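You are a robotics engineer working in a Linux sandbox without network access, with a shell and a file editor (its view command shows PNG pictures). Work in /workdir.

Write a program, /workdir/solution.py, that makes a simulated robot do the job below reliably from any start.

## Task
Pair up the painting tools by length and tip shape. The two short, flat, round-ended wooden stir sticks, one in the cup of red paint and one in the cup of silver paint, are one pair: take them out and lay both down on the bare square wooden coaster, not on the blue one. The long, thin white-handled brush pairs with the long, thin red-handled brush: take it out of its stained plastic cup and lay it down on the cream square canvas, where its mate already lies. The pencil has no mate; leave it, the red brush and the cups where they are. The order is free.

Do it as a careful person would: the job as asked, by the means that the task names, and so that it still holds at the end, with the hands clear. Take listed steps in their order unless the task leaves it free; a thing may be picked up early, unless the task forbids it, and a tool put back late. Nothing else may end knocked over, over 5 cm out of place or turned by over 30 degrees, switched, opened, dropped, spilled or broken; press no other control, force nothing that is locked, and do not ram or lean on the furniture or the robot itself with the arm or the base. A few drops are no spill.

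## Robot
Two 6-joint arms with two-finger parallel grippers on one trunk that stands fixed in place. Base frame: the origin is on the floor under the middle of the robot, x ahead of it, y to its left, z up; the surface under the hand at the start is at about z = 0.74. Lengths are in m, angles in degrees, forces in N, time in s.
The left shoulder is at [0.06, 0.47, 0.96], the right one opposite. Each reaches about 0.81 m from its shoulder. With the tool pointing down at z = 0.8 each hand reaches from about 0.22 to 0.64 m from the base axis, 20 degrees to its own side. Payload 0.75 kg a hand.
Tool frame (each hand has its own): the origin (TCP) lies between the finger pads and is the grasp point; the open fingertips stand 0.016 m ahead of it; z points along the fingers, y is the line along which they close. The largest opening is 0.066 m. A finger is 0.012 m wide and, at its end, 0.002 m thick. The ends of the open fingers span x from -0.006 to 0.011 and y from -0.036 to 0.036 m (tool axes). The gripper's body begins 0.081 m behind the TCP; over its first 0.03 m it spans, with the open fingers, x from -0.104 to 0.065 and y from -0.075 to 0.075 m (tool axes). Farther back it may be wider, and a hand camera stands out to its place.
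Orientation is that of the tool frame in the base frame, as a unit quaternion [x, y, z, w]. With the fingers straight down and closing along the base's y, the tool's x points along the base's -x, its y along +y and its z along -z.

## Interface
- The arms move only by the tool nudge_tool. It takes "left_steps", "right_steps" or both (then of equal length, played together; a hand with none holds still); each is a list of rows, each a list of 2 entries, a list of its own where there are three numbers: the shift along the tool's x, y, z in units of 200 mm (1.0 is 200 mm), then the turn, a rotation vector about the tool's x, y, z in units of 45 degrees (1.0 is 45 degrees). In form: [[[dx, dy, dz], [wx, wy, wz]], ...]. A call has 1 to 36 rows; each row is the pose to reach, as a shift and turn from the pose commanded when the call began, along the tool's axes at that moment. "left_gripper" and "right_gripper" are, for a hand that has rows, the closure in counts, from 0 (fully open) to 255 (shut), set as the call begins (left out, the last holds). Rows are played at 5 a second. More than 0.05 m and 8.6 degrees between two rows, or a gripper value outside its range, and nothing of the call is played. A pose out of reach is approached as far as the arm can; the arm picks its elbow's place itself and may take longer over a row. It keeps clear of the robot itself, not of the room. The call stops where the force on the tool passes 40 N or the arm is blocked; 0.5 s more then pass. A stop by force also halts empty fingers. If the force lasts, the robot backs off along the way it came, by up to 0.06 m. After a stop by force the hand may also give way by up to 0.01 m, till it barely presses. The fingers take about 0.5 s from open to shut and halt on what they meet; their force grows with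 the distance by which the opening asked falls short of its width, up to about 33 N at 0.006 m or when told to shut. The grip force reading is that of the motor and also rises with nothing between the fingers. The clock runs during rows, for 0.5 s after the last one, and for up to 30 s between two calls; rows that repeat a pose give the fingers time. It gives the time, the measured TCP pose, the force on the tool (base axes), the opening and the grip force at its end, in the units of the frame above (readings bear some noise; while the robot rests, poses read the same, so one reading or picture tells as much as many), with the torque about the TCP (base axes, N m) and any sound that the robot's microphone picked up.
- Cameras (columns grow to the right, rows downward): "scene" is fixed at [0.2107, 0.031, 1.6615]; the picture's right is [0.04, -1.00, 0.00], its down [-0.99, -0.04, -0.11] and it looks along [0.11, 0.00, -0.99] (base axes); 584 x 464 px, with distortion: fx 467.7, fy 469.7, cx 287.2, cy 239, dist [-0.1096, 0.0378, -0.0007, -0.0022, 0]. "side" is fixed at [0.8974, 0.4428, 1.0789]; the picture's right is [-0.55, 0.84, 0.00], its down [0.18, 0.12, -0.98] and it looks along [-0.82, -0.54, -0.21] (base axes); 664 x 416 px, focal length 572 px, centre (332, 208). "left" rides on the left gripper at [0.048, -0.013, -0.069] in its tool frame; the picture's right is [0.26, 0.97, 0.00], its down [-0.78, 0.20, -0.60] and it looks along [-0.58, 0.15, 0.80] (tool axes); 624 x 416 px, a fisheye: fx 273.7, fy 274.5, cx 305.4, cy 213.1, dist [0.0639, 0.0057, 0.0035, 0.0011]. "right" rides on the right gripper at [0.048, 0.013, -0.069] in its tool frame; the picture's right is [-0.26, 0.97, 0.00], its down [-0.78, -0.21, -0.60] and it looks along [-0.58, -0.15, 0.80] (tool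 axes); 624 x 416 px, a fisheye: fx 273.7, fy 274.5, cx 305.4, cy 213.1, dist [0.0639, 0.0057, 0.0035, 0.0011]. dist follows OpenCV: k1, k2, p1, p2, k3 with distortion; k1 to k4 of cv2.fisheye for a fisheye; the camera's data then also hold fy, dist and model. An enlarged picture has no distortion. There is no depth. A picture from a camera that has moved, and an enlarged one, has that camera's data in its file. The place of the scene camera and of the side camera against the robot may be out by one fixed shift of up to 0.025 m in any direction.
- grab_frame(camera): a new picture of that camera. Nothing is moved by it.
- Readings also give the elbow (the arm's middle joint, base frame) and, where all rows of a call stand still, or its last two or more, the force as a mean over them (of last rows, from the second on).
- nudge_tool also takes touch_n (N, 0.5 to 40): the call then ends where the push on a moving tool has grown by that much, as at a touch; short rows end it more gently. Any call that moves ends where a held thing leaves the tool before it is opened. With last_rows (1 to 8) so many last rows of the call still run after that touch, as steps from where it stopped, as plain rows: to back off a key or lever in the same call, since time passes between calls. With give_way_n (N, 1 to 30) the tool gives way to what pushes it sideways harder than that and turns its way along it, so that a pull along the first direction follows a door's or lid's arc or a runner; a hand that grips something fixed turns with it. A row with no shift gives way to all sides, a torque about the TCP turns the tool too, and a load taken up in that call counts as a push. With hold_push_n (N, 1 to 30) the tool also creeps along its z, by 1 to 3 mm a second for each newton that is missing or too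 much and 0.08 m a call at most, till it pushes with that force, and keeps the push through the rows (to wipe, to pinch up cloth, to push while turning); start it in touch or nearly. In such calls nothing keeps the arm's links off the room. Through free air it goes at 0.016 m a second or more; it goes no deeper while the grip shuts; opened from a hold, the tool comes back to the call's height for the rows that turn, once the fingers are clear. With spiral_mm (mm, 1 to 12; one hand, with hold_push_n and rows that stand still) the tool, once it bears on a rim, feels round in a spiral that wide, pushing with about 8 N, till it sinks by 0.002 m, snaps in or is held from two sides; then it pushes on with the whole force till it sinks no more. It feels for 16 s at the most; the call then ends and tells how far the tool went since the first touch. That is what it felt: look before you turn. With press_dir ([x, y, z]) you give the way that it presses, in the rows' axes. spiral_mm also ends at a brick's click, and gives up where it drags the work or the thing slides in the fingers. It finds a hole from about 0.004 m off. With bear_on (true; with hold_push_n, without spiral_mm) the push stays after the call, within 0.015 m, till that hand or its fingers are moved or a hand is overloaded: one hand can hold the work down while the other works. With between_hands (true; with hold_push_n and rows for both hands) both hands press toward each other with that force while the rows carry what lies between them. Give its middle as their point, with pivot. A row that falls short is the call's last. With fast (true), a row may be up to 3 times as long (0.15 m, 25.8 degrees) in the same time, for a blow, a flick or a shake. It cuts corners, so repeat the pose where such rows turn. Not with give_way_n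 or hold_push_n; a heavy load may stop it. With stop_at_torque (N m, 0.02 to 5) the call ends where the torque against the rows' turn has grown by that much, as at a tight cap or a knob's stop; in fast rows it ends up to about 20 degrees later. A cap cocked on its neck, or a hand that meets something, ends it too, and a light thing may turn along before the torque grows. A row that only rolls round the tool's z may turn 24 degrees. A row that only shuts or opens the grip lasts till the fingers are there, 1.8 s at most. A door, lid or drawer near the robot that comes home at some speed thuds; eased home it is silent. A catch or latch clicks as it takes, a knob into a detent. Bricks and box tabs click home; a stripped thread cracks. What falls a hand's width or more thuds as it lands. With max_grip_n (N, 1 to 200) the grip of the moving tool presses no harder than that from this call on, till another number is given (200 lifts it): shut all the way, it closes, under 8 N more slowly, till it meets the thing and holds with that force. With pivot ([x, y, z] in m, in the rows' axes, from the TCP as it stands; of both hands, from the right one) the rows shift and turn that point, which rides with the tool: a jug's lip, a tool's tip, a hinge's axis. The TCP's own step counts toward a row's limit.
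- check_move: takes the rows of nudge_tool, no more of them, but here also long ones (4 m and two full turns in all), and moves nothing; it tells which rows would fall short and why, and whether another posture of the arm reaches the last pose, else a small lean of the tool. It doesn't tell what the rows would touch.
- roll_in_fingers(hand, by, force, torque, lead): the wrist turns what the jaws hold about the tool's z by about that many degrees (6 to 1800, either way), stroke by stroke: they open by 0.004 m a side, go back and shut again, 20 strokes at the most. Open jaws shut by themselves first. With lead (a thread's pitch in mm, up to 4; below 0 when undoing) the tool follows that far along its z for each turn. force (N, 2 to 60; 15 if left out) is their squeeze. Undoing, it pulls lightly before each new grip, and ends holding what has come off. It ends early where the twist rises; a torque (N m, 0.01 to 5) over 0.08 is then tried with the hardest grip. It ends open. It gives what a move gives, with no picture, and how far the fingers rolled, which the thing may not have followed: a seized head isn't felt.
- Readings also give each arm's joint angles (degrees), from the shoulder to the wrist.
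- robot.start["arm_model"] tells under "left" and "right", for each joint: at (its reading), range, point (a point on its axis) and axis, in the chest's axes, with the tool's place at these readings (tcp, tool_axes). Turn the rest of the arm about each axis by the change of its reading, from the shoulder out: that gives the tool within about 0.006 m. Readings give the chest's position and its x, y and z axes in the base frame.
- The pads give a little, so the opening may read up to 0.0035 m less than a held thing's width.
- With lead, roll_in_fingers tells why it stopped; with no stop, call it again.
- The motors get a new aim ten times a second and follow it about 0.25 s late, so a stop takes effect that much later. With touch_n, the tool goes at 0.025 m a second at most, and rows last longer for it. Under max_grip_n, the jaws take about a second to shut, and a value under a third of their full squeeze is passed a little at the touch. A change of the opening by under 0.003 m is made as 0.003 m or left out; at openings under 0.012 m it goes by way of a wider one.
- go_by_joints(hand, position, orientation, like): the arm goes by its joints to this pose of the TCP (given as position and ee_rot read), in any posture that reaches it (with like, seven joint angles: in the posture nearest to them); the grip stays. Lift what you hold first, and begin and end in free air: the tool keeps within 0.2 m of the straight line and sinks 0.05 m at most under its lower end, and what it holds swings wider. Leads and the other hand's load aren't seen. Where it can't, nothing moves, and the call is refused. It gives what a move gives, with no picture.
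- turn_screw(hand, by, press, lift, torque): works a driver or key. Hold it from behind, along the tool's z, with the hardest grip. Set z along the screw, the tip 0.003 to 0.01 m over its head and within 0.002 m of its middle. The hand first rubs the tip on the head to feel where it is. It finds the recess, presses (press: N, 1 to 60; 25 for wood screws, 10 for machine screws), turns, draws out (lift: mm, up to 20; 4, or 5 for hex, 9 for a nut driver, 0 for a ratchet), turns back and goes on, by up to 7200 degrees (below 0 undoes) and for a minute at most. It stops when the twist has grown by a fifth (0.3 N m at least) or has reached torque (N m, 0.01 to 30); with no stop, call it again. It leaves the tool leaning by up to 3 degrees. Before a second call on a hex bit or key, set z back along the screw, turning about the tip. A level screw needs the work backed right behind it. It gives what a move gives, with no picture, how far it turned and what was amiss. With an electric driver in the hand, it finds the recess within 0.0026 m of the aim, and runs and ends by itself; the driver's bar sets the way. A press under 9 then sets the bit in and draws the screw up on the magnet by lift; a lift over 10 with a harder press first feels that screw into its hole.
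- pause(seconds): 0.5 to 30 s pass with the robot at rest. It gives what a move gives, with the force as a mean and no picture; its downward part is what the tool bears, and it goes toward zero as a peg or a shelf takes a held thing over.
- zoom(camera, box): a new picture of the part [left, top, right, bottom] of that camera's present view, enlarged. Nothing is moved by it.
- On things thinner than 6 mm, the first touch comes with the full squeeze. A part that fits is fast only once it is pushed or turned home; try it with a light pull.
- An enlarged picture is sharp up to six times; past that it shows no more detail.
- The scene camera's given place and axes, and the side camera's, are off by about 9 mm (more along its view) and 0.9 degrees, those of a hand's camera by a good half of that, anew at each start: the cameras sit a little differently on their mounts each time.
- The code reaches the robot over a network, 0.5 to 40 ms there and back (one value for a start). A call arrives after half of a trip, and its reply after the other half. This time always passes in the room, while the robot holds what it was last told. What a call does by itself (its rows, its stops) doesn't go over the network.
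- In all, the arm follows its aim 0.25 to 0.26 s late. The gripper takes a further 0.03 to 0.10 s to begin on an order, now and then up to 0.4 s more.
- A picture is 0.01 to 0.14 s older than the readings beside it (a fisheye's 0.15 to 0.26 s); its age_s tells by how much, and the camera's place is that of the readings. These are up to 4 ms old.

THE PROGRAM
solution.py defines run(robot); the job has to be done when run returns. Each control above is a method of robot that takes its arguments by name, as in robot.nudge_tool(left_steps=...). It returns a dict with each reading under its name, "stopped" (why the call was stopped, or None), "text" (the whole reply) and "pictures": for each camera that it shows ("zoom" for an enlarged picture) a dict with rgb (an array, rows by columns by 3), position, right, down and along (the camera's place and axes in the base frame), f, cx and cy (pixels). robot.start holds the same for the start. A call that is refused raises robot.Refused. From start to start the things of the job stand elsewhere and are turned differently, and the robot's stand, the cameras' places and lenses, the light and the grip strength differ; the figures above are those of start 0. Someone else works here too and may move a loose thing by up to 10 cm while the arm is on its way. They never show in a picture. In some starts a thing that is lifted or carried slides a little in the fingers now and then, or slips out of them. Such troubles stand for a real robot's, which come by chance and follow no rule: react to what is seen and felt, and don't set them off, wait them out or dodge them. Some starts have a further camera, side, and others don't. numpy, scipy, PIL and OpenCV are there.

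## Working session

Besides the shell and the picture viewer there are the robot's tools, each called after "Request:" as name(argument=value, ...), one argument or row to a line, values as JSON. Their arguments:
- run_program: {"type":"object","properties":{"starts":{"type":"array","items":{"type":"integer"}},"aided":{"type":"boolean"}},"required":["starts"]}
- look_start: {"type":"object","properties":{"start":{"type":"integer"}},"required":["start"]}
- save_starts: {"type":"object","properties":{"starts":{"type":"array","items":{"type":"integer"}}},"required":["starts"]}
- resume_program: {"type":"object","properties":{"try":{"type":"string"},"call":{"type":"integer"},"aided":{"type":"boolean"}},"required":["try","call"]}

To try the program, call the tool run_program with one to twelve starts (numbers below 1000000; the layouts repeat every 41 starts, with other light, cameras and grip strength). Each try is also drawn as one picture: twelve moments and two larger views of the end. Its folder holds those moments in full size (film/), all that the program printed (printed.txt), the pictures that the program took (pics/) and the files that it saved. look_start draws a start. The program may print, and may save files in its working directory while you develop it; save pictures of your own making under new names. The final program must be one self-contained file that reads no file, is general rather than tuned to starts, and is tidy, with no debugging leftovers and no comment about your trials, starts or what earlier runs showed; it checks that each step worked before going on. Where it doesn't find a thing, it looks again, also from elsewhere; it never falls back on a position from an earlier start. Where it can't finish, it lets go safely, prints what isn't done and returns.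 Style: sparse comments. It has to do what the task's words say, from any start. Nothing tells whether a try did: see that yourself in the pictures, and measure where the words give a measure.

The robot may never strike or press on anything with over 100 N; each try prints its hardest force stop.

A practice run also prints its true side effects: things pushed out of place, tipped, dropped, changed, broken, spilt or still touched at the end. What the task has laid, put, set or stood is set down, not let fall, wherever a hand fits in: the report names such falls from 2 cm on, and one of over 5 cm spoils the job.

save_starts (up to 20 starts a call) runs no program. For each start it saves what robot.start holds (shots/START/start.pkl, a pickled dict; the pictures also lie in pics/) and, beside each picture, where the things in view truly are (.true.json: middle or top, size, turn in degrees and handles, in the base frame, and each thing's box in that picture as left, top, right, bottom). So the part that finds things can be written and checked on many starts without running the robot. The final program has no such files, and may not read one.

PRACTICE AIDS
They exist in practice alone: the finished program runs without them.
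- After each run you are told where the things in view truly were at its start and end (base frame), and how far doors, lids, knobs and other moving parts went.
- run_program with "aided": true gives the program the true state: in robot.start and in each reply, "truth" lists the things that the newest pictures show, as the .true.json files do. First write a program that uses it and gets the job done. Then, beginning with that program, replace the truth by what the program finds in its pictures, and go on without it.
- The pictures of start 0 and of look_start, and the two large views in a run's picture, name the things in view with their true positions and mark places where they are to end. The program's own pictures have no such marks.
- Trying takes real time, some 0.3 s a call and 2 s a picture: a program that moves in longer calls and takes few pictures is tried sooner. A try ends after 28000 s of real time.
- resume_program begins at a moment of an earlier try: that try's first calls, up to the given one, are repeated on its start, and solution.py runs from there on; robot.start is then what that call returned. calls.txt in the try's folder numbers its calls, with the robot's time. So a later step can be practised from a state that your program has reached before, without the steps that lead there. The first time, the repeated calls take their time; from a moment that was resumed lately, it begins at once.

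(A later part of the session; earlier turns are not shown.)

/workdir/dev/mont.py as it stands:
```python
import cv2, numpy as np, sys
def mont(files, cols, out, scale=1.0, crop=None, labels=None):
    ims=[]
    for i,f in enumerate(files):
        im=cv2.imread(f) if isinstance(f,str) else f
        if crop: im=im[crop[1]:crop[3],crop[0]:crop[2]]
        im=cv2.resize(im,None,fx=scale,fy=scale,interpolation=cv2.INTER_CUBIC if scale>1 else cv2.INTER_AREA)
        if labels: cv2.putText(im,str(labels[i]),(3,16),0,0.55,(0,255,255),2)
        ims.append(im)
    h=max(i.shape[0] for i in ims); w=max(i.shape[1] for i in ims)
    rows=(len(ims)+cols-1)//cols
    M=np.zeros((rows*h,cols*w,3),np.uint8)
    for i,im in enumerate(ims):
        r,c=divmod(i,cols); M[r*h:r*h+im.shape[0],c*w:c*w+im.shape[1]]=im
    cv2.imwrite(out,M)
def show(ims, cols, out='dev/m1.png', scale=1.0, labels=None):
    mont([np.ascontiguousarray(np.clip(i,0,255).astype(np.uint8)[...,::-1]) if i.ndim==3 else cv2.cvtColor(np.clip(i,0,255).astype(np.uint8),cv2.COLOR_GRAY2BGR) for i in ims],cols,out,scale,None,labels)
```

```bash
cd /workdir; cat dev/plan.py; cat dev/dbg.py dev/build.sh
```

```text
class Layout:
    """What one survey of the table has found."""

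    def __init__(self):
        self.squares, self.rods, self.cups = {}, {}, []
        self.busy = self.bulky = np.zeros((0, 3))
        self.by_hand, self.unseen = set(), set()

    def add(self, rod):
        """Enters a tool; what it shows of red or black is no mark of the square under it."""
        self.rods[rod.tool] = rod
        line = cKDTree(rod.at(np.linspace(0, rod.tool.length, 40))[:, :2])
        for square in self.squares.values():
            square.marks = {colour: local[line.query(square.place(local)[:, :2])[0] > 0.007]
                            for colour, local in square.marks.items()}

    def recall(self, earlier):
        """The squares and the tools laid on them stay where they were while they are out of sight."""
        self.unseen = {tool for tool in earlier.rods if tool not in self.rods and earlier.done(tool)}
        self.by_hand |= earlier.by_hand - self.squares.keys() - self.rods.keys()
        self.squares = {**earlier.squares, **self.squares}
        self.rods.update({tool: earlier.rods[tool] for tool in self.unseen})

    def shift(self, by):
        """Moves all that the fixed camera has found."""
        for things in (self.squares, self.rods):
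            things.update({key: things[key].moved(np.r_[by, np.zeros(4)]) for key in things.keys() - self.by_hand})
        self.cups = [cup + by for cup in self.cups]
        self.busy, self.bulky = self.busy + by, self.bulky + by

    def knows(self, tool):
        return tool in self.rods and tool.goal in self.squares

    def done(self, tool):
        if not self.knows(tool) or self.rods[tool].standing:
            return False
        rod, square = self.rods[tool], self.squares[tool.goal]
        return square.covers(rod.middle, -0.012) and square.covers(rod.spine()).mean() > 0.55

    def company(self, tool):
        """Points of what already lies where this tool is to go."""
        square = self.squares[tool.goal]
        return np.vstack([square.load()] + [
            rod.spine() for other, rod in self.rods.items()
            if other is not tool and not rod.standing and square.covers(rod.spine(), 0.01).any()])


class Relief:
    """The heights of points as a grid, widened by so many cells level and so many more sloping."""

    CELL, CORNER, CELLS = 0.005, np.array([-0.2, -0.9]), (260, 360)

    def __init__(self, points, level, sloping):
        self.grid = np.full(self.CELLS, TABLE, np.float32)
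        np.maximum.at(self.grid, self.cells(points), points[:, 2])
        for k in range(level + sloping):
            kernel = cv2.getStructuringElement(cv2.MORPH_RECT if k % 2 else cv2.MORPH_CROSS, (3, 3))
            self.grid = np.maximum(self.grid, cv2.dilate(self.grid, kernel) - (0.0 if k < level else 0.015))

    def cells(self, points):
        cells = np.rint((points[:, :2] - self.CORNER) / self.CELL).astype(int)
        return tuple(np.clip(cells, 0, np.array(self.CELLS) - 1).T)

    def over(self, points):
        return points[:, 2] - self.grid[self.cells(points)]

    def room(self, points):
        return float(self.over(points).min())


class Terrain:
    """What stands on the table: closely, and widened for safety with unknown things taken as low or as tall."""

    def __init__(self, layout, without):
        known = [lattice(np.arange(-0.2, 0.17, 0.01), np.arange(-0.9, 0.9, 0.01), (0.835,))]
        known += [points for square in layout.squares.values() for points in (square.spread(1.0, 45), square.load() + UP * 0.004)]
        known += [rod.spine() + UP * tool.half_thick for tool, rod in layout.rods.items() if tool is not without]
        known += [np.r_[cup[:2], TABLE + PLASTIC_CUP.height] + heading(np.arange(0, 360, 10)) * radius
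                  for cup in layout.cups for radius in (0.008, 0.018, 0.028)]
        unknown = layout.bulky
        for square in layout.squares.values():
            unknown = unknown[~square.covers(unknown, 0.012)]
        for cup in layout.cups:
            unknown = unknown[np.linalg.norm(unknown[:, :2] - cup[:2], axis=1) > 0.05]
        low, tall = (np.vstack(known + [unknown * [1, 1, 0] + UP * (TABLE + height)]) for height in (0.036, 0.1))
        self.close, self.low, self.tall = Relief(low, 1, 0), Relief(low, 3, 4), Relief(tall, 3, 4)


HAND_BODY = np.vstack([
    lattice((-0.02, 0.02), (-0.03, 0.0, 0.03), (-0.045,)),
    lattice((-0.03, 0.03), np.linspace(-0.075, 0.075, 7), (-0.081, -0.111)),
    lattice((-0.104, -0.08, -0.055), (-0.03, 0.0, 0.03), (-0.081, -0.14)),
    lattice((0.045, 0.065), (-0.025, 0.0, 0.025), (-0.064, -0.085, -0.111)),
    lattice((-0.045, 0.045), (-0.04, 0.0, 0.04), (-0.15, -0.2))])
FINGER_ENDS = lattice((-0.005, 0.005), (-0.008, 0.008), (FINGER_TIP,))
NARROW, LOOSE = 0.028, 0.017
FINGERS = {gap: finger_hulls(gap).reshape(-1, 3) for gap in (NARROW, LOOSE)}
HOVER, SAG = 0.035, 0.02
STAND_OFF = 0.085


class Hold:
    """How a tool sits in the fingers: gripped so far from its clean end, at this angle to them and this far out.

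    With a skew, the fingers come down askew to a lying tool and turn it as they close.
    With a cant, they lean to one side. They come down with this gap.
    """

    def __init__(self, tool, station, angle, depth, skew=0.0, cant=0.0, gap=NARROW):
        self.tool, self.station, self.angle, self.depth = tool, station, angle, depth
        self.skew, self.cant, self.gap = skew, cant, gap
        a = np.radians(angle)
        along, across = np.array([-np.sin(a), 0.0, np.cos(a)]), np.array([0.0, np.sign(angle), 0.0])
        self.axes = np.column_stack([along, across, np.cross(along, across)])
        self.tip = np.array([0.0, 0.0, depth]) - along * station

    @staticmethod
    def of(rod, p, axes):
        tip, along = axes.T @ (rod.tip - p), axes.T @ rod.axes[:, 0]
        station = -tip[0] / along[0]
        return Hold(rod.tool, station, np.degrees(np.arctan2(-along[0], along[2])), tip[2] + station * along[2])

    def hand_for(self, rod, skew=0.0, cant=0.0):
        axes = turn(UP * np.radians(skew)) @ rod.axes @ turn([np.radians(cant), 0.0, 0.0]) @ self.axes.T
        return rod.at(self.station) - axes[:, 2] * self.depth, axes

    def taking(self, rod):
        return self.hand_for(rod, self.skew, self.cant)

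    def rod_in(self, p, axes):
        return Rod(self.tool, p + axes @ self.tip, axes @ self.axes)

    def laying(self, spot, azimuth, dip):
        """The hand's pose with the fingertips and the tool's far end on the surface and its middle over spot."""
        slope, lever = 0.0, max(self.tool.length - self.station, 0.06)
        for _ in range(3):
            rod = Rod.through(self.tool, spot, azimuth, slope + dip)
            p, axes = self.hand_for(rod)
            lift = spot[2] - (p + FINGER_ENDS @ axes.T)[:, 2].min()
            slope = np.degrees(np.clip((rod.at(self.station)[2] + lift - spot[2] - self.tool.half_thick) / lever, 0, 0.3))
        return p + UP * lift, axes


def strain(reach, terrain, poses):
    """How awkward these poses are for an arm; inf if one is out of reach or touches something."""
    margin, points = np.inf, []
    for p, axes in poses:
        angles, elbow, wrist = reach.solve(p, axes)
        margin = min(margin, reach.margin(angles, wrist))
        if margin < 1:
            return np.inf
        points += [p + HAND_BODY @ axes.T, wrist + np.linspace(0, 0.8, 7)[:, None] * (elbow - wrist) - UP * 0.045]
    points = np.vstack(points)
    room = terrain.low.room(points)
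    if room < 0.004:
        return np.inf
    return (3 * ramp(margin, 26, 2) ** 2 + 8 * ramp(margin, 9, 1) ** 2 + 4 * ramp(room, 0.045, 0) ** 2
            + 0.6 * ramp(terrain.tall.room(points), 0.0, -0.02))


def way_out(rod):
    """The shift that takes a tool out of its cup, or off what it lies on."""
    if not rod.standing:
        return UP * 0.03
    direction = UP * 1.3 - rod.axes[:, 0]
    return direction * (rod.rim[2] + 0.024 - rod.at(rod.tool.length)[2]) / direction[2]


def holds(rod, tried):
    """The holds that suit a tool, as lists of (cost, hold) that differ only in how the fingers come down.

    Holds like those that were tried on it as it lay cost more. The fingers may truly lean to one side
    and pass over a flat stick, so each new try at it cants them another way.
    """
    tool = rod.tool
    if rod.standing:
        return [[(((angle - 60) / 25) ** 2 + 2.0 * (sign < 0), Hold(tool, tool.grip, sign * angle, 0.004))]
                for angle in range(30, 76, 4) for sign in (1, -1)]
    if tool.flat:
        cant = (0.0, 4.0, -4.0)[len(tried) % 3]
        ways = [((skew / 10) ** 2, (skew, cant, NARROW)) for skew in (0, 12, -12)] + [(1.5, (0, cant, LOOSE))]
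    else:
        ways = [((skew / 18) ** 2, (skew, 0, NARROW)) for skew in (0, 15, -15, 30, -30, 45, -45)]
        ways += [(1.0 + (cant / 16) ** 2, (0, cant, LOOSE)) for cant in (0, 13, -13, 25, -25)]
    stations = zip(np.array([0.12, 0.22, 0.35, 0.5, 0.68, 0.85]) * tool.length, (1.5, 0.6, 0.15, 0.0, 1.5, 3.0))
    return [[(cost + extra + (lean / 22) ** 2 + 0.3 * (sign < 0)
              + sum(cost + (hold.station == station) * (1 + (hold.angle == sign * (90 - lean))) for hold in tried),
              Hold(tool, station, sign * (90 - lean), FINGER_TIP - tool.half_thick, *way)) for extra, way in ways]
            for station, cost in stations for lean in (0, 12, 24, 34, 42, -12, -24, -34, -42) for sign in (1, -1)]


def effort(hand, terrain, rod, hold):
    p, axes = hold.taking(rod)
    cost = strain(hand.reach, terrain, [(p, axes), (p - axes[:, 2] * STAND_OFF, axes), (p + way_out(rod), axes)])
    if rod.standing or np.isinf(cost):
        return cost
    fingers = np.vstack([p + FINGERS[hold.gap] @ axes.T - axes[:, 2] * back for back in (0.0, 0.015)])
    fingers[:, 2] += rod.at(hold.station)[2] - rod.tool.half_thick - fingers[:, 2].min()
    swept = min(terrain.low.room(hold.rod_in(p, axes).spine()) - terrain.low.room(rod.spine()), 0.0)
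    return (cost + 40 * np.sqrt(ramp(terrain.close.over(fingers), -0.001, -0.012).mean())
            + 10 * ramp(terrain.low.over(fingers), 0.0, -0.02).mean() + 4 * ramp(swept, 0.0, -0.02))


def grips(hands, terrain, rod, tried=()):
    """The ways to take a tool, easiest first, as (cost, hand, hold)."""
    options = [min(((cost + effort(hand, terrain, rod, hold), hand, hold) for cost, hold in alike), key=itemgetter(0))
               for alike in holds(rod, tried) for hand in hands]
    return sorted((option for option in options if np.isfinite(option[0])), key=itemgetter(0))[:50]


def lanes(tool, square, company, first_of_two):
    """The places for a tool on a square, best first, as (cost, spot, azimuth)."""
    half, azimuths = square.surface.side / 2, bearing(square.axes[:, 0]) + np.arange(5, 360, 10)
    offsets = np.array([-0.5, 0.5]) * tool.spacing if first_of_two else np.linspace(-0.68, 0.68, 25) * half
    if len(company) > 2:
        azimuths = bearing(main_axis(company)) + np.arange(0, 360, 10)
    needed = tool.spacing * np.linspace(1.2, 0.6, 17).clip(max=1.0)[:, None]
    places = []
    for azimuth in azimuths:
        askew = 0.6 * np.sin(np.radians(azimuth - azimuths[0])) ** 2 * (len(company) > 2)
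        for offset in offsets:
            spot = square.centre + heading(azimuth + 90) * offset
            spine = Rod.through(tool, spot, azimuth, 0.0).spine()
            gap = (np.linalg.norm(spine[:, None, :2] - company[:, :2], axis=2) / needed).min(initial=1.0)
            places.append((askew + 1.5 * (offset / half) ** 2 + 6 * ramp(abs(offset) / half, 0.35, 0.7) ** 2
                           + 2 * (1 - square.covers(spine).mean()) + 9 * ramp(gap, 1.0, 0.3) ** 1.5, spot, azimuth))
    return sorted(places, key=itemgetter(0))


Plan = namedtuple("Plan", "cost hand hold spot azimuth dip")


def best_plan(terrain, options, places, afterwards=lambda spot, azimuth: 0.0):
    """Pairs a grip with a place. With a dip, the tool's far end lands first and it turns in the fingers."""
    best = Plan(np.inf, *[None] * 5)
    for place_cost, spot, azimuth in places:
        later = None
        for grip_cost, hand, hold in options:
            for dip in (0.0, 8.0, 16.0):
                cost = place_cost + grip_cost + dip / 6
                if cost + (later or 0.0) >= best.cost:
                    break
                p, axes = hold.laying(spot, azimuth, dip)
                cost += strain(hand.reach, terrain, [(p, axes), (p + UP * HOVER, axes)])
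                if cost < best.cost:
                    later = afterwards(spot, azimuth) if later is None else later
                    if cost + later < best.cost:
                        best = Plan(cost + later, hand, hold, spot, azimuth, dip)
    return best if best.hand else None


import pickle, time, os
np.set_printoptions(precision=3, suppress=True, linewidth=200)
_LOG, _KEPT, _TRUTH, _ROBOT = [], [], {}, []
_NAMES = {'white brush': 'art brush', 'silver stir stick': 'silver stir stick', 'red stir stick': 'red stir stick', 'wooden coaster': 'square coaster', 'canvas': 'stretched canvas'}


def LOG(*a):
    _LOG.append(' '.join(str(np.round(x, 4)) if isinstance(x, (float, np.floating)) else str(x) for x in a))


def KEEP(tag, hand):
    _KEPT[-1].update(tag=tag, hand=hand and hand.name, p=hand and hand.p, axes=hand and hand.axes, gap=hand and hand.gap, mount=hand and hand.camera.mount)


def SURVEY(job):
    L = job.layout
    for k, v in list(L.squares.items()) + list(L.rods.items()):
        c = v.centre if isinstance(v, Square) else v.middle
        t = _TRUTH.get(_NAMES[k.name])
        LOG('SEEN', k.name, c, round(bearing(v.axes[:, 0])), getattr(v, 'standing', ''), isinstance(v, Rod) and L.done(k), *(('err', (c - t['centre']) * 1e3, t['yaw'], t['tilt']) if t else ()))


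def TRUTH(tag, hand, hold):
    if _TRUTH and _NAMES[hold.tool.name] in _TRUTH:
        _ROBOT[0].grab_frame(camera='scene'); _KEPT.pop()
        t = _TRUTH[_NAMES[hold.tool.name]]; rod = hold.rod_in(hand.p, hand.axes)
        LOG('TRUTH', tag, t['centre'], t['yaw'], t['tilt'], t.get('foot_top_z'), 'exp', rod.middle, round(bearing(rod.axes[:, 0]) - 90), round(np.degrees(np.arccos(-rod.axes[2, 0]))), 'across', round(wrap(t['yaw'] - bearing(hand.axes[:, 1]), 180)))


class _Spy:
    def __init__(s, robot):
        s._r = robot; s.start = robot.start; s.Refused = robot.Refused; s.n = 0; s.read = robot.start
        if robot.start.get('time_s', 0) > 1 or 'arm_model' not in robot.start:
            s.start = dict(pickle.load(open('/workdir/shots/0/start.pkl', 'rb')), **robot.pause(seconds=0.5))
            s.start['pictures'] = {c: robot.grab_frame(camera=c)['pictures'][c] for c in ('scene', 'left', 'right')}
            init = Job.__init__
            def again(self, r):
                init(self, r); self.handled = set(TOOLS)
            Job.__init__ = again
    def __getattr__(s, name):
        def call(**kw):
            r = getattr(s._r, name)(**kw); s.n += 1
            for t in r.get('truth') or []: _TRUTH[t['name']] = t
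            if 'left_position' in r: s.read = r
            if r.get('stopped') or 'sound' in r.get('text', '') or 'short' in r.get('text', ''): _LOG.append('TEXT ' + ' | '.join(l for l in r['text'].split('\n') if not l.startswith(('left_', 'right_', 'chest', 'time_s')))[:600])
            for c, p in (r.get('pictures') or {}).items():
                _KEPT.append(dict(pic=p, cam=kw.get('camera'), zoom=name == 'zoom', n=s.n, tag='', truth=dict(_TRUTH), read={k: v for k, v in s.read.items() if k not in ('pictures', 'truth', 'text', 'arm_model')}))
                _LOG.append(f'  pic {len(_KEPT) - 1} call {s.n} {name} {kw}')
            return r
        return call


_run = run


def run(robot):
    try:
        _ROBOT.append(_Spy(robot))
        _run(_ROBOT[0])
    finally:
        open('log.txt', 'w').write('\n'.join(_LOG) + '\n')
        pickle.dump(_KEPT, open('log.pkl', 'wb'))
#!/bin/bash
# build.sh dev [extra.py]  |  build.sh final
cd /workdir
if [ "$1" = final ]; then cat dev/{geom,fit,find,plan,job}.py | grep -vE '^\s*(LOG|KEEP|SURVEY|TRUTH)\(' > solution.py
else cat dev/{geom,fit,find,plan,job}.py $2 dev/dbg.py > solution.py; fi
python3 -m py_compile solution.py && wc -l solution.py; rm -rf __pycache__
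```

```bash
cd /workdir; cat dev/geom.py; cat dev/v.py dev/t_lib.py dev/t_first.py; grep -nE "^  pic" runs/032_start206/log.txt | head -60
```

```text
"""Lays the two stir sticks on the wooden coaster and the white brush on the canvas."""
import contextlib
import copy
from collections import namedtuple
from functools import partial
from itertools import chain
from operator import itemgetter

import cv2
import numpy as np
from scipy import ndimage
from scipy.spatial import cKDTree
from scipy.spatial.transform import Rotation

UP = np.array([0.0, 0.0, 1.0])
TABLE = 0.74
OPEN = 0.066
FINGER_TIP = 0.016


def unit(v):
    v = np.asarray(v, float)
    return v / np.maximum(np.linalg.norm(v, axis=-1, keepdims=True), 1e-12)


def heading(degrees):
    a = np.radians(degrees)
    return np.stack([np.cos(a), np.sin(a), 0.0 * a], -1)


def bearing(v):
    return float(np.degrees(np.arctan2(v[1], v[0])))


def wrap(degrees, period=360.0):
    return (degrees + period / 2) % period - period / 2


def turn(vector):
    return Rotation.from_rotvec(vector).as_matrix()


def turn_vector(matrix):
    return Rotation.from_matrix(matrix).as_rotvec()


def levelling(normal):
    """The smallest turn that sets normal upright."""
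    axis = np.cross(normal, UP)
    return turn(unit(axis) * np.arctan2(np.linalg.norm(axis), normal[2]))


def lattice(xs, ys, zs):
    return np.array([(x, y, z) for x in xs for y in ys for z in zs])


def main_axis(points):
    return np.linalg.svd((points - points.mean(0)) * [1, 1, 0], full_matrices=False)[2][0]


def ramp(value, zero, one):
    return np.clip((value - zero) / (one - zero), 0.0, 1.0)


def tool_axes(azimuth, tilt):
    """Fingers down, the hand facing azimuth, then swung forward by tilt."""
    f, t = heading(azimuth), np.radians(tilt)
    z = f * np.sin(t) - UP * np.cos(t)
    x = -f * np.cos(t) - UP * np.sin(t)
    return np.column_stack([x, np.cross(z, x), z])


class View:
    """A picture with its camera model."""

    def __init__(self, picture):
        self.rgb = np.asarray(picture["rgb"], np.float32)
        self.h, self.w = self.rgb.shape[:2]
        self.origin = np.array(picture["position"], float)
        u, _, vt = np.linalg.svd(np.column_stack([picture[k] for k in ("right", "down", "along")]))
        self.axes = u @ vt
        self.f = np.array([picture["f"], picture.get("fy", picture["f"])], float)
        self.c = np.array([picture["cx"], picture["cy"]], float)
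        self.fisheye = picture.get("model") == "fisheye"
        self.dist = None if picture.get("dist") is None else np.array(picture["dist"], float)

    def project(self, points):
        q = (np.asarray(points, float) - self.origin) @ self.axes
        k = self.dist
        if self.fisheye:
            r = np.maximum(np.hypot(q[..., 0], q[..., 1]), 1e-9)
            a = np.arctan2(r, q[..., 2])
            s = np.minimum(a * a, 3.0)
            xy = q[..., :2] * (a * (1 + s * (k[0] + s * (k[1] + s * (k[2] + s * k[3])))) / r)[..., None]
        else:
            xy = q[..., :2] / np.maximum(q[..., 2:], 1e-4)
            if k is not None:
                x, y = xy[..., 0], xy[..., 1]
                s = np.minimum(x * x + y * y, 2.0)
                g = 1 + s * (k[0] + s * (k[1] + s * k[4]))
                xy = np.stack([x * g + 2 * k[2] * x * y + k[3] * (s + 2 * x * x),
                               y * g + k[2] * (s + 2 * y * y) + 2 * k[3] * x * y], -1)
        return xy * self.f + self.c

    def at_height(self, point, z):
        """Where the line of sight through point meets the level z."""
        return self.origin + (point - self.origin) * (z - self.origin[2]) / (point[2] - self.origin[2])

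    def inside(self, pixels, margin=1.0):
        x, y = pixels[..., 0], pixels[..., 1]
        return (x >= margin) & (y >= margin) & (x <= self.w - 1 - margin) & (y <= self.h - 1 - margin)


def sample(image, pixels):
    shape = pixels.shape[:-1]
    flat = np.clip(pixels.reshape(-1, 2), -1e4, 1e4).astype(np.float32)
    count = len(flat)
    flat = np.resize(flat, (-(-count // 512), 512, 2))
    out = cv2.remap(image, flat, None, cv2.INTER_LINEAR, borderMode=cv2.BORDER_REPLICATE)
    return out.reshape((-1,) + image.shape[2:])[:count].reshape(shape + image.shape[2:])


class Reach:
    """Closed-form joint angles of one arm, elbow up."""

    def __init__(self, model, chest):
        points = np.array(model["point"], float) + chest
        self.shoulder = points[1]
        upper, fore = points[3] - points[1], points[5] - points[3]
        self.upper, self.fore = np.linalg.norm(upper), np.linalg.norm(fore)
        self.span = self.upper + self.fore - 0.004
        self.hand = np.linalg.norm(np.array(model["tcp"]) + chest - points[5])
        self.crank = model["at"][3] - np.degrees(np.arccos(unit(upper) @ unit(fore)))
        self.limits = np.array(model["range"], float)[[1, 3, 4, 5, 6]]

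    def solve(self, p, axes):
        """Gives the joint angles from the shoulder's pitch on, the elbow and the wrist."""
        wrist = p - self.hand * axes[:, 2]
        w = wrist - self.shoulder
        cosine = (w @ w - self.upper ** 2 - self.fore ** 2) / (2 * self.upper * self.fore)
        bend = np.arccos(np.clip(cosine, -1, 1))
        a1 = np.arctan2(np.hypot(w[0], w[1]), w[2]) - np.arctan2(
            self.fore * np.sin(bend), self.upper + self.fore * np.cos(bend))
        out = unit([w[0], w[1], 0.0])
        side = np.array([-out[1], out[0], 0.0])
        along = out * np.sin(a1 + bend) + UP * np.cos(a1 + bend)
        under = out * np.cos(a1 + bend) - UP * np.sin(a1 + bend)
        z = axes[:, 2]
        twist = np.arctan2(z @ side, z @ under)
        hinge = side * np.cos(twist) - under * np.sin(twist)
        angles = np.degrees([a1, bend, twist, np.arccos(np.clip(z @ along, -1, 1)),
                             np.arctan2(hinge @ axes[:, 0], hinge @ axes[:, 1])])
        angles += [-self.crank, self.crank, 0, 0, 0]
        return angles, self.shoulder + self.upper * (out * np.sin(a1) + UP * np.cos(a1)), wrist

    def margin(self, q, wrist):
        """Degrees left to the nearest joint limit or straight wrist; 1.5 mm of reach count as one."""
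        room = np.minimum(q - self.limits[:, 0], self.limits[:, 1] - q)
        return min(room[0] * 2, *room[1:], q[3] - 4, 1 + (self.span - np.linalg.norm(wrist - self.shoulder)) / 0.0015)

    def ease(self, p, axes):
        """Draws a pose in toward the shoulder, at its height, until it is within reach."""
        w = p - self.hand * axes[:, 2] - self.shoulder
        excess = np.hypot(w[0], w[1]) - np.sqrt(max(self.span ** 2 - w[2] ** 2, 0.01))
        return p - unit(w * [1, 1, 0]) * max(excess, 0.0), axes

    def split(self, p, axes):
        """Orientation as a swing from straight down and a heading counted from the arm's plane."""
        z = axes[:, 2]
        swing = np.cross(-UP, z)
        swing = unit(swing) * np.arctan2(np.linalg.norm(swing), -z[2])
        facing = bearing(-(turn(-swing) @ axes)[:, 0])
        plane = bearing(p - self.hand * z - self.shoulder)
        return swing, plane + wrap(facing - plane)

    def path(self, p0, axes0, p1, axes1, step=0.03, angle=7.0):
        s0, h0 = self.split(p0, axes0)
        s1, h1 = self.split(p1, axes1)
        if np.linalg.norm(turn_vector(axes0.T @ axes1)) < 0.3:
            h1 = h0 + wrap(h1 - h0)
        swept = abs(h1 - h0) + np.degrees(np.linalg.norm(s1 - s0))
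        n = int(max(1, np.ceil(np.linalg.norm(p1 - p0) / step), np.ceil(swept / angle)))
        return [(p0 + (p1 - p0) * t, turn(s0 + (s1 - s0) * t) @ tool_axes(h0 + (h1 - h0) * t, 0))
                for t in np.arange(1, n + 1) / n]
import sys,pickle; sys.path.insert(0,'dev')
from mont import show
L=pickle.load(open(sys.argv[1]+'/log.pkl','rb'))
cols=int(sys.argv[2]); sc=float(sys.argv[3]); idx=[int(a) for a in sys.argv[4:]]
show([L[i]['pic']['rgb'] for i in idx],cols,scale=sc,labels=[f"{i} {L[i].get('tag','')}" for i in idx])
import sys,pickle,time,glob; sys.path.insert(0,'dev')
import numpy as np
np.set_printoptions(precision=3,suppress=True,linewidth=200)
VERB=[True]
def LOG(*a):
    if VERB[0]: print(*[np.round(x,3) if isinstance(x,(float,np.floating)) else x for x in a])
def KEEP(*a): pass
for f in ('geom','fit','find'): exec(compile(open(f'dev/{f}.py').read(),f'dev/{f}.py','exec'))
from mont import show
def draw(edges,pts,im=None,col=(0,255,0)):
    im=edges.view.rgb.copy() if im is None else im
    for u,v in edges.view.project(pts):
        if abs(u)<5e3 and abs(v)<5e3: cv2.circle(im,(int(round(u)),int(round(v))),1,col,-1)
    return im
class Fake:
    doubt=1.0
    def __init__(s,pics): s.pics=pics
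    def close_up(s,points,border):
        best=None
        for p in s.pics:
            v=View(p); px=v.project(points.mean(0)); d=np.linalg.norm(px-[v.w/2,v.h/2])/v.f[0]
            if best is None or d<best[0]: best=(d,v)
        s.last=Edges(best[1]); return s.last
exec(open('dev/t_lib.py').read())
import json,os
from multiprocessing import Pool
VERB[0]=False
def truth(s):
    T={}
    for c in ('left','right','side','scene'):
        f=f'shots/{s}/pics/000_{c}.true.json'
        if os.path.exists(f):
            J=json.load(open(f)); J=J['things'] if isinstance(J,dict) else J
            T.update({t['name']:t for t in J})
    if s>40: T={**truth(s%41),**T}
    if 'stained cup' not in T: T['stained cup']=dict(centre=np.array(T['red paint cup']['centre'])+[0.17,0.1,0])
    return T
def one(s):
    S=pickle.load(open(f'shots/{s}/start.pkl','rb')); T=truth(s)
    fr=Edges(View(S['pictures']['scene'])); out=dict(s=s)
    out['sat']=float((fr.view.rgb.min(-1)>250).mean()); out['white']=float(np.percentile(fr.view.rgb.min(-1),90))
    out['tilt']=float(np.degrees(np.arccos(-fr.view.axes[2,2]))); out['px']=float(fr.view.f[0]/np.linalg.norm(fr.view.origin-[0.45,0,0.75]))
    for surf,n in ((COASTER,'square coaster'),(CANVAS,'stretched canvas')):
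        G=guess_squares(workspace(fr,surf.top),surf,np.arange(0,90,3.0),8)
        k=[i for i,(v,g) in enumerate(G) if np.linalg.norm((g.centre-T[n]['centre'])[:2])<0.055]
        out[n]=(k[0],round(float(G[k[0]][0]),2)) if k else (9,0)
    cups=find_cups(fr)
    for tool,c in zip(TOOLS,('stained cup','silver paint cup','red paint cup')):
        R=rank_cups(cups,tool) if 'rank_cups' in globals() else sorted([(v+np.sqrt(p[tool]),pl) for v,pl,p in cups if p[tool]>0.25 or (v>0.45 and max(p.values())<0.7)],key=lambda c:-c[0])
        k=[i for i,(v,pl) in enumerate(R) if np.linalg.norm((pl-T[c]['centre'])[:2])<0.055]
        m=[(round(float(v),2),round(float(p[tool]),2)) for v,pl,p in cups if np.linalg.norm((pl-T[c]['centre'])[:2])<0.055]
        out[c]=(k[0] if k else 9, m[0] if m else None)
    return out
if __name__=='__main__':
    cv2.setNumThreads(1)
    ss=sorted(int(d) for d in os.listdir('shots'))
    R=Pool(2).map(one,ss); pickle.dump(R,open('/tmp/first.pkl','wb'))
    for n in ('square coaster','stretched canvas','stained cup','silver paint cup','red paint cup'):
        print(n,np.bincount([r[n][0] for r in R],minlength=10),[(r['s'],r[n]) for r in R if r[n][0]>0][:25])
    print('sat',[(r['s'],round(r['sat'],2)) for r in sorted(R,key=lambda r:-r['sat'])[:14]])
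    print('dark',[(r['s'],r['white']) for r in sorted(R,key=lambda r:r['white'])[:8]])
    print('tilt',[(r['s'],round(r['tilt'])) for r in sorted(R,key=lambda r:-r['tilt'])[:8]])
    print('px',[(r['s'],round(r['px'])) for r in sorted(R,key=lambda r:r['px'])[:8]])
3:  pic 0 call 3 grab_frame {'camera': 'scene'}
6:  pic 1 call 4 zoom {'camera': 'scene', 'box': [159, 21, 256, 118]}
9:  pic 2 call 5 zoom {'camera': 'scene', 'box': [172, 28, 269, 126]}
12:  pic 3 call 6 zoom {'camera': 'scene', 'box': [122, 2, 219, 99]}
15:  pic 4 call 7 zoom {'camera': 'scene', 'box': [211, 47, 308, 144]}
19:  pic 5 call 8 zoom {'camera': 'scene', 'box': [121, 244, 293, 416]}
22:  pic 6 call 9 zoom {'camera': 'scene', 'box': [100, 193, 198, 290]}
25:  pic 7 call 10 zoom {'camera': 'scene', 'box': [245, 120, 342, 217]}
28:  pic 8 call 11 zoom {'camera': 'scene', 'box': [210, 197, 308, 294]}
31:  pic 9 call 12 grab_frame {'camera': 'scene'}
34:  pic 10 call 13 zoom {'camera': 'scene', 'box': [158, 22, 256, 119]}
37:  pic 11 call 14 zoom {'camera': 'scene', 'box': [172, 28, 269, 126]}
40:  pic 12 call 15 zoom {'camera': 'scene', 'box': [122, 2, 219, 99]}
43:  pic 13 call 16 zoom {'camera': 'scene', 'box': [82, 45, 179, 143]}
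46:  pic 14 call 17 zoom {'camera': 'scene', 'box': [211, 47, 308, 144]}
49:  pic 15 call 19 grab_frame {'camera': 'right'}
51:  pic 16 call 20 grab_frame {'camera': 'right'}
54:  pic 17 call 21 zoom {'camera': 'right', 'box': [281, 53, 422, 194]}
65:  pic 18 call 24 grab_frame {'camera': 'left'}
67:  pic 19 call 25 zoom {'camera': 'left', 'box': [146, 0, 475, 328]}
71:  pic 20 call 27 zoom {'camera': 'left', 'box': [157, 5, 440, 289]}
74:  pic 21 call 29 zoom {'camera': 'left', 'box': [164, 15, 500, 351]}
87:  pic 22 call 36 grab_frame {'camera': 'left'}
101:  pic 23 call 46 grab_frame {'camera': 'scene'}
104:  pic 24 call 47 zoom {'camera': 'scene', 'box': [159, 22, 256, 120]}
107:  pic 25 call 48 zoom {'camera': 'scene', 'box': [172, 29, 269, 126]}
110:  pic 26 call 49 zoom {'camera': 'scene', 'box': [122, 2, 220, 99]}
113:  pic 27 call 50 zoom {'camera': 'scene', 'box': [82, 46, 180, 143]}
116:  pic 28 call 51 zoom {'camera': 'scene', 'box': [210, 46, 308, 144]}
119:  pic 29 call 52 zoom {'camera': 'scene', 'box': [121, 244, 294, 417]}
126:  pic 30 call 53 zoom {'camera': 'scene', 'box': [245, 121, 342, 218]}
129:  pic 31 call 54 zoom {'camera': 'scene', 'box': [210, 197, 307, 294]}
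139:  pic 32 call 56 zoom {'camera': 'right', 'box': [212, 28, 456, 273]}
143:  pic 33 call 58 zoom {'camera': 'right', 'box': [228, 82, 432, 286]}
146:  pic 34 call 60 zoom {'camera': 'right', 'box': [232, 132, 445, 345]}
159:  pic 35 call 67 grab_frame {'camera': 'right'}
170:  pic 36 call 69 grab_frame {'camera': 'scene'}
173:  pic 37 call 70 zoom {'camera': 'scene', 'box': [159, 22, 256, 119]}
176:  pic 38 call 71 zoom {'camera': 'scene', 'box': [122, 3, 219, 100]}
179:  pic 39 call 72 zoom {'camera': 'scene', 'box': [83, 46, 180, 143]}
183:  pic 40 call 73 zoom {'camera': 'scene', 'box': [121, 244, 294, 416]}
190:  pic 41 call 74 zoom {'camera': 'scene', 'box': [210, 197, 307, 294]}
193:  pic 42 call 75 grab_frame {'camera': 'scene'}
196:  pic 43 call 76 zoom {'camera': 'scene', 'box': [159, 22, 256, 119]}
199:  pic 44 call 77 zoom {'camera': 'scene', 'box': [122, 3, 219, 100]}
202:  pic 45 call 78 zoom {'camera': 'scene', 'box': [82, 46, 179, 144]}
206:  pic 46 call 80 grab_frame {'camera': 'left'}
209:  pic 47 call 81 zoom {'camera': 'left', 'box': [173, 48, 322, 197]}
229:  pic 48 call 93 grab_frame {'camera': 'scene'}
232:  pic 49 call 94 zoom {'camera': 'scene', 'box': [159, 22, 256, 119]}
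235:  pic 50 call 95 zoom {'camera': 'scene', 'box': [122, 3, 219, 100]}
238:  pic 51 call 96 zoom {'camera': 'scene', 'box': [82, 45, 179, 142]}
241:  pic 52 call 97 zoom {'camera': 'scene', 'box': [210, 47, 307, 144]}
245:  pic 53 call 98 zoom {'camera': 'scene', 'box': [121, 244, 294, 416]}
262:  pic 54 call 99 zoom {'camera': 'scene', 'box': [246, 119, 344, 216]}
266:  pic 55 call 100 zoom {'camera': 'scene', 'box': [177, 272, 275, 369]}
269:  pic 56 call 101 zoom {'camera': 'scene', 'box': [158, 262, 255, 359]}
272:  pic 57 call 102 zoom {'camera': 'scene', 'box': [242, 80, 340, 178]}
276:  pic 58 call 103 zoom {'camera': 'scene', 'box': [210, 197, 307, 294]}
286:  pic 59 call 105 zoom {'camera': 'right', 'box': [170, 0, 444, 273]}
```

```bash
cd /workdir; python3 dev/v.py runs/032_start206 3 0.9 0 24 25 16 17 35; sed -n 101,131p runs/032_start206/log.txt | cut -c1-220; sed -n 156,330p runs/032_start206/log.txt | grep -vE "^  (pic|guess|square|cups|rod|  ends|centre)" | cut -c1-200
```

```text
  pic 23 call 46 grab_frame {'camera': 'scene'}
  cups [(0.77, [0.332, -0.06], [0.0, 0.9, 0.0]), (0.68, [0.312, 0.1], [0.0, 0.0, 1.0]), (0.55, [0.482, 0.2], [0.6, 0.0, 0.1]), (0.38, [0.45, -0.27], [0.0, 0.9, 0.0]), (0.33, [0.5, -0.14], [0.0, 0.3, 0.0]), (0.32, [0.455,
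  guess wooden coaster 0.7699 [ 0.618 -0.165  0.746]
  pic 24 call 47 zoom {'camera': 'scene', 'box': [159, 22, 256, 120]}
  square wooden coaster [ 0.618 -0.165  0.746] [ 1.721 -0.52   2.841] [-0.191  0.049 -2.038] [0.706 0.551 0.791 0.434] 0.5825
  guess wooden coaster 0.7546 [ 0.585 -0.167  0.746]
  pic 25 call 48 zoom {'camera': 'scene', 'box': [172, 29, 269, 126]}
  square wooden coaster [ 0.585 -0.167  0.746] [-0.509 -0.482  2.34 ] [-0.006 -0.025  3.62 ] [0.939 0.662 0.185 0.478] 0.7143
  guess wooden coaster 0.6882 [ 0.712 -0.162  0.746]
  pic 26 call 49 zoom {'camera': 'scene', 'box': [122, 2, 220, 99]}
  square wooden coaster [ 0.712 -0.162  0.746] [  2.734  -2.325 -11.607] [ 0.377  0.062 -1.225] [0.968 0.875 0.    0.976] 0.0
  guess wooden coaster 0.525 [ 0.733 -0.033  0.746]
  pic 27 call 50 zoom {'camera': 'scene', 'box': [82, 46, 180, 143]}
  square wooden coaster [ 0.733 -0.033  0.746] [-1.366 -0.352  5.942] [-0.124 -0.199  3.711] [0.11  0.133 0.819 0.797] 0.9191
  guess wooden coaster 0.5189 [ 0.492 -0.177  0.746]
  pic 28 call 51 zoom {'camera': 'scene', 'box': [210, 46, 308, 144]}
  square wooden coaster [ 0.492 -0.177  0.746] [-6.185 -0.927  4.945] [-0.312  0.473  5.509] [0.715 0.032 0.603 0.935] 0.1151
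  guess canvas 1.0633 [0.315 0.297 0.776]
  pic 29 call 52 zoom {'camera': 'scene', 'box': [121, 244, 294, 417]}
  square canvas [0.315 0.297 0.776] [-0.617  2.509 -4.742] [-0.025  0.177 -0.245] [0.611 0.985 0.994 0.999] 0.9126
  guess canvas 0.9145 [0.287 0.165 0.776]
  lying? white brush [(1.18, [0.317, 0.256], 10), (1.05, [0.215, 0.319], 265), (0.92, [0.211, 0.2], 90)]
  rod white brush [ 1.619 -0.161 -0.498] [-0.038  0.213 -2.183  0.   ] 0.8852  like 0.9428
    ends [0.91 0.99]
  candidate white brush False [0.319 0.255 0.78 ] 8 0 0.8595
  pic 30 call 53 zoom {'camera': 'scene', 'box': [245, 121, 342, 218]}
  rod silver stir stick [ 0.59  -0.631 -8.695] [-0.485 -0.471 99.555 -0.638] 0.9787 0.6517 like 0.9167
  candidate silver stir stick True [ 0.335 -0.076  0.791] 99 54 0.937
  pic 31 call 54 zoom {'camera': 'scene', 'box': [210, 197, 307, 294]}
  rod red stir stick [  2.147  -0.229 -19.814] [-0.183  0.874 39.542 -1.075] 0.9634 0.7316 like 1.0
  candidate red stir stick True [0.3   0.089 0.791] 40 54 0.9634
carry heights [110 110 109 106  83  46  46  46  46  46  46  43  40  38  38  32  26  26  26  26  26]
  move right 2 [ 0.339 -0.119  0.909] [ -2.002  -0.684 -13.474] 1.5526 0.0071 [-1.7, -3.8, -8.5] None 84.3
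  move right 25 [ 0.595 -0.195  0.8  ] [-3.006  1.829  2.337] 0.8091 0.0071 [-19.0, -10.0, 3.8] None 89.8
refound [-42.253 163.278   2.02 ] 19.1531
  move right 18 [ 0.296 -0.497  0.882] [2.391 2.7   4.837] 1.2512 0.0071 [1.6, 0.2, 7.9] None 94.6
  lying? white brush [(1.18, [0.32, 0.254], 10), (1.05, [0.218, 0.308], 265), (0.96, [0.213, 0.199], 90)]
  candidate white brush False [0.321 0.254 0.78 ] 8 0 0.8601
  candidate red stir stick True [0.302 0.087 0.791] 40 54 0.9648
  move left 16 [0.461 0.101 0.991] [0.5 0.7 1.4] 0.2956 0.0659 [-14.5, 15.7, -6.7] None 103.0
  move left 16 [0.27  0.579 1.046] [-0.2 -1.5 -3.9] 1.2552 0.0659 [-4.1, -3.3, -8.1] None 107.8
SEEN canvas [0.317 0.298 0.776] 0  False
SEEN wooden coaster [0.586 0.004 0.746] 28  False
SEEN white brush [0.321 0.254 0.78 ] 8 False True
SEEN red stir stick [0.302 0.087 0.791] 40 True False
carry heights [90 75 60 45 30 15  8  8  8  8  8  8  8  8  8  8  8  8  8  8  8  8  8  8]
  move right 25 [ 0.387 -0.186  0.796] [-3.4    0.091  4.137] 0.454 0.0071 [-8.2, -7.5, 4.8] None 113.8
  move right 3 [ 0.39  -0.184  0.776] [-3.9    1.683  3.774] 0.8301 0.0071 [-10.0, -7.5, 6.5] None 114.9
  move right 4 [ 0.393 -0.185  0.764] [-0.9    2.974  4.737] 0.8468 0.0071 [-6.3, -4.5, 5.5] None 116.2
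  move right 2 [ 0.393 -0.185  0.76 ] [-1.     2.274  4.437] 0.8468 0.0071 [-7.3, -5.6, 6.5] None 117.1
  move right 2 [ 0.394 -0.184  0.758] [-0.1    3.174  6.137] 0.9744 0.0071 [-5.2, -2.5, 7.8] None 118.0
  move right 2 [ 0.394 -0.184  0.758] [0.5   3.374 9.937] 1.1548 0.0071 [-9.3, -6.2, 13.6] None 118.9
down [4.4   1.691 0.937] [ 0.39 -0.15  0.74] 90
  move right 2 [ 0.392 -0.184  0.758] [-2.7 -0.2 -7.8] 0.8415 0.0071 [5.3, 4.2, -6.6] None 119.8
  move right 3 [ 0.392 -0.185  0.758] [-2.5 -0.6 -7.7] 0.9229 0.0171 [-2.3, -1.2, -0.9] None 122.0
  move right 3 [ 0.389 -0.186  0.804] [ -5.8  -1.9 -11.5] 1.6518 0.0171 [-2.9, -1.2, -10.3] None 123.1
  move right 22 [ 0.268 -0.58   1.043] [-2.2  0.1 -6.7] 2.0304 0.0658 [-3.6, 2.5, -9.6] None 128.0
  lying? white brush [(1.18, [0.32, 0.254], 10), (1.05, [0.218, 0.308], 265), (0.93, [0.213, 0.199], 90)]
  candidate white brush False [0.321 0.254 0.78 ] 8 0 0.8656
  lying? silver stir stick [(1.0, [0.564, -0.175], 270), (0.72, [0.636, -0.181], 90), (0.59, [0.585, -0.238], 290)]
  candidate silver stir stick False [ 0.572 -0.182  0.741] -87 0 0.0
  candidate silver stir stick False [ 0.631 -0.179  0.747] 94 0 0.0
  candidate silver stir stick False [ 0.587 -0.241  0.741] -71 0 0.401
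  candidate silver stir stick True [ 0.32  -0.076  0.791] 42 54 0.0
  lying? silver stir stick [(0.96, [0.298, 0.262], 190), (0.94, [0.342, 0.268], 5), (0.4, [0.395, -0.15], 90), (0.2, [0.18, -0.57], 265), (0.2, [0.18, -0.363], 95), (0.2, [0.18, -0.38], 265), (0.2, [0
  candidate silver stir stick False [ 0.395 -0.154  0.741] 88 0 0.8637
  candidate red stir stick True [0.302 0.088 0.791] 40 54 0.9635
SEEN canvas [0.317 0.298 0.776] 0  False
SEEN wooden coaster [ 0.623 -0.168  0.746] 4  False
SEEN white brush [0.321 0.254 0.78 ] 8 False True
SEEN silver stir stick [ 0.395 -0.154  0.741] 88 False False
SEEN red stir stick [0.302 0.088 0.791] 40 True False
PLAN silver stir stick 50 right 78 0.0251 0/0.0/0.028 [ 0.615 -0.158  0.746] 39.1189 0.0 14.5037
  move right 20 [ 0.397 -0.204  0.847] [3.576 2.18  8.485] 0.8055 0.0658 [3.7, 1.3, 6.1] None 143.4
  move right 3 [ 0.384 -0.2    0.824] [0.946 1.808 6.781] 0.9694 0.0658 [-5.0, -3.5, 3.8] None 145.1
  move right 3 [ 0.384 -0.201  0.823] [0.646 1.608 5.281] 0.7493 0.0279 [-0.9, -2.0, 2.8] None 147.7
  move right 4 [ 0.388 -0.195  0.782] [1.215 2.878 6.576] 0.669 0.0279 [-0.8, -0.1, 5.2] None 149.0
  move right 6 [ 0.387 -0.189  0.76 ] [-1.184 -0.864  4.785] 0.5237 0.0279 [-9.6, -7.8, 5.1] None 150.9
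  move right 2 [ 0.387 -0.188  0.757] [-0.684 -0.464  5.885] 0.485 0.0279 [-10.1, -8.2, 8.1] None 151.8
  move right 2 [ 0.388 -0.188  0.757] [-0.184 -0.364  9.785] 0.4041 0.0287 [-12.7, -12.3, 18.1] None 152.8
  move right 7 [ 0.39  -0.184  0.757] [1.516 3.936 9.685] 1.0016 0.0085 [-5.0, -3.6, 11.5] None 155.4
gripped 0.0085 0.0266 79.9044 0.0172
  move right 4 [ 0.385 -0.188  0.768] [-3.384 -0.064 -9.315] 1.0022 0.0085 [4.3, 3.0, -9.0] None 156.8
  move right 3 [ 0.383 -0.19   0.785] [ -4.784  -1.764 -11.015] 1.3183 0.0085 [-0.7, -0.5, -9.4] None 157.9
PLAN lay silver stir stick [ 0.615 -0.158  0.746] 39.1189 0.0 13.6424
carry heights [28 28 28 28 28 28 28 28 27 26 26 24 22 22 22]
  move right 4 [ 0.383 -0.19   0.826] [ -5.184  -1.764 -10.92 ] 1.3211 0.0085 [-3.1, -1.2, -9.9] None 159.8
  move right 16 [ 0.586 -0.177  0.799] [-2.524  1.872  1.771] 0.9044 0.0085 [-23.1, -12.3, 3.6] None 163.6
refound [ -0.535 -17.596  -7.859] -2.3198
register [ -0.535 -17.596  -7.859] [ -1.716 -17.172   0.   ]
  move right 4 [ 0.59  -0.186  0.787] [-0.494 10.549 13.601] 1.6896 0.0085 [-24.9, -10.9, 6.8] None 165.6
  move right 2 [ 0.59  -0.187  0.786] [ 1.935 18.825 25.232] 3.0489 0.0085 [-22.3, -7.1, 14.6] None 166.5
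  move right 6 [ 0.594 -0.189  0.786] [ 8.17  24.083 48.43 ] 5.0187 0.0085 [-25.5, -7.7, 28.3] None 168.2
  move right 4 [ 0.592 -0.199  0.786] [ -2.5 -10.1 -29.8] 2.6388 0.0085 [-22.3, -7.8, 9.8] None 169.5
  move right 4 [ 0.587 -0.206  0.793] [ -7.4 -17.1 -52.7] 5.4964 0.0085 [-23.1, -11.1, -0.6] None 170.8
PLAN lay silver stir stick [ 0.613 -0.175  0.746] 49.1189 0.0 10.0793
carry heights [22 22 22 22 22]
  move right 3 [ 0.582 -0.208  0.8  ] [ -4.5    -2.3   -19.103] 1.7346 0.0085 [-1.9, -1.5, -8.2] None 172.6
  move right 2 [ 0.583 -0.209  0.819] [ -4.3    -2.6   -19.305] 1.7346 0.0085 [-3.5, -2.8, -7.9] None 173.5
  move right 7 [ 0.596 -0.199  0.809] [ 5.082  0.791 11.171] 1.0561 0.0085 [4.5, 2.6, 4.8] None 175.4
```

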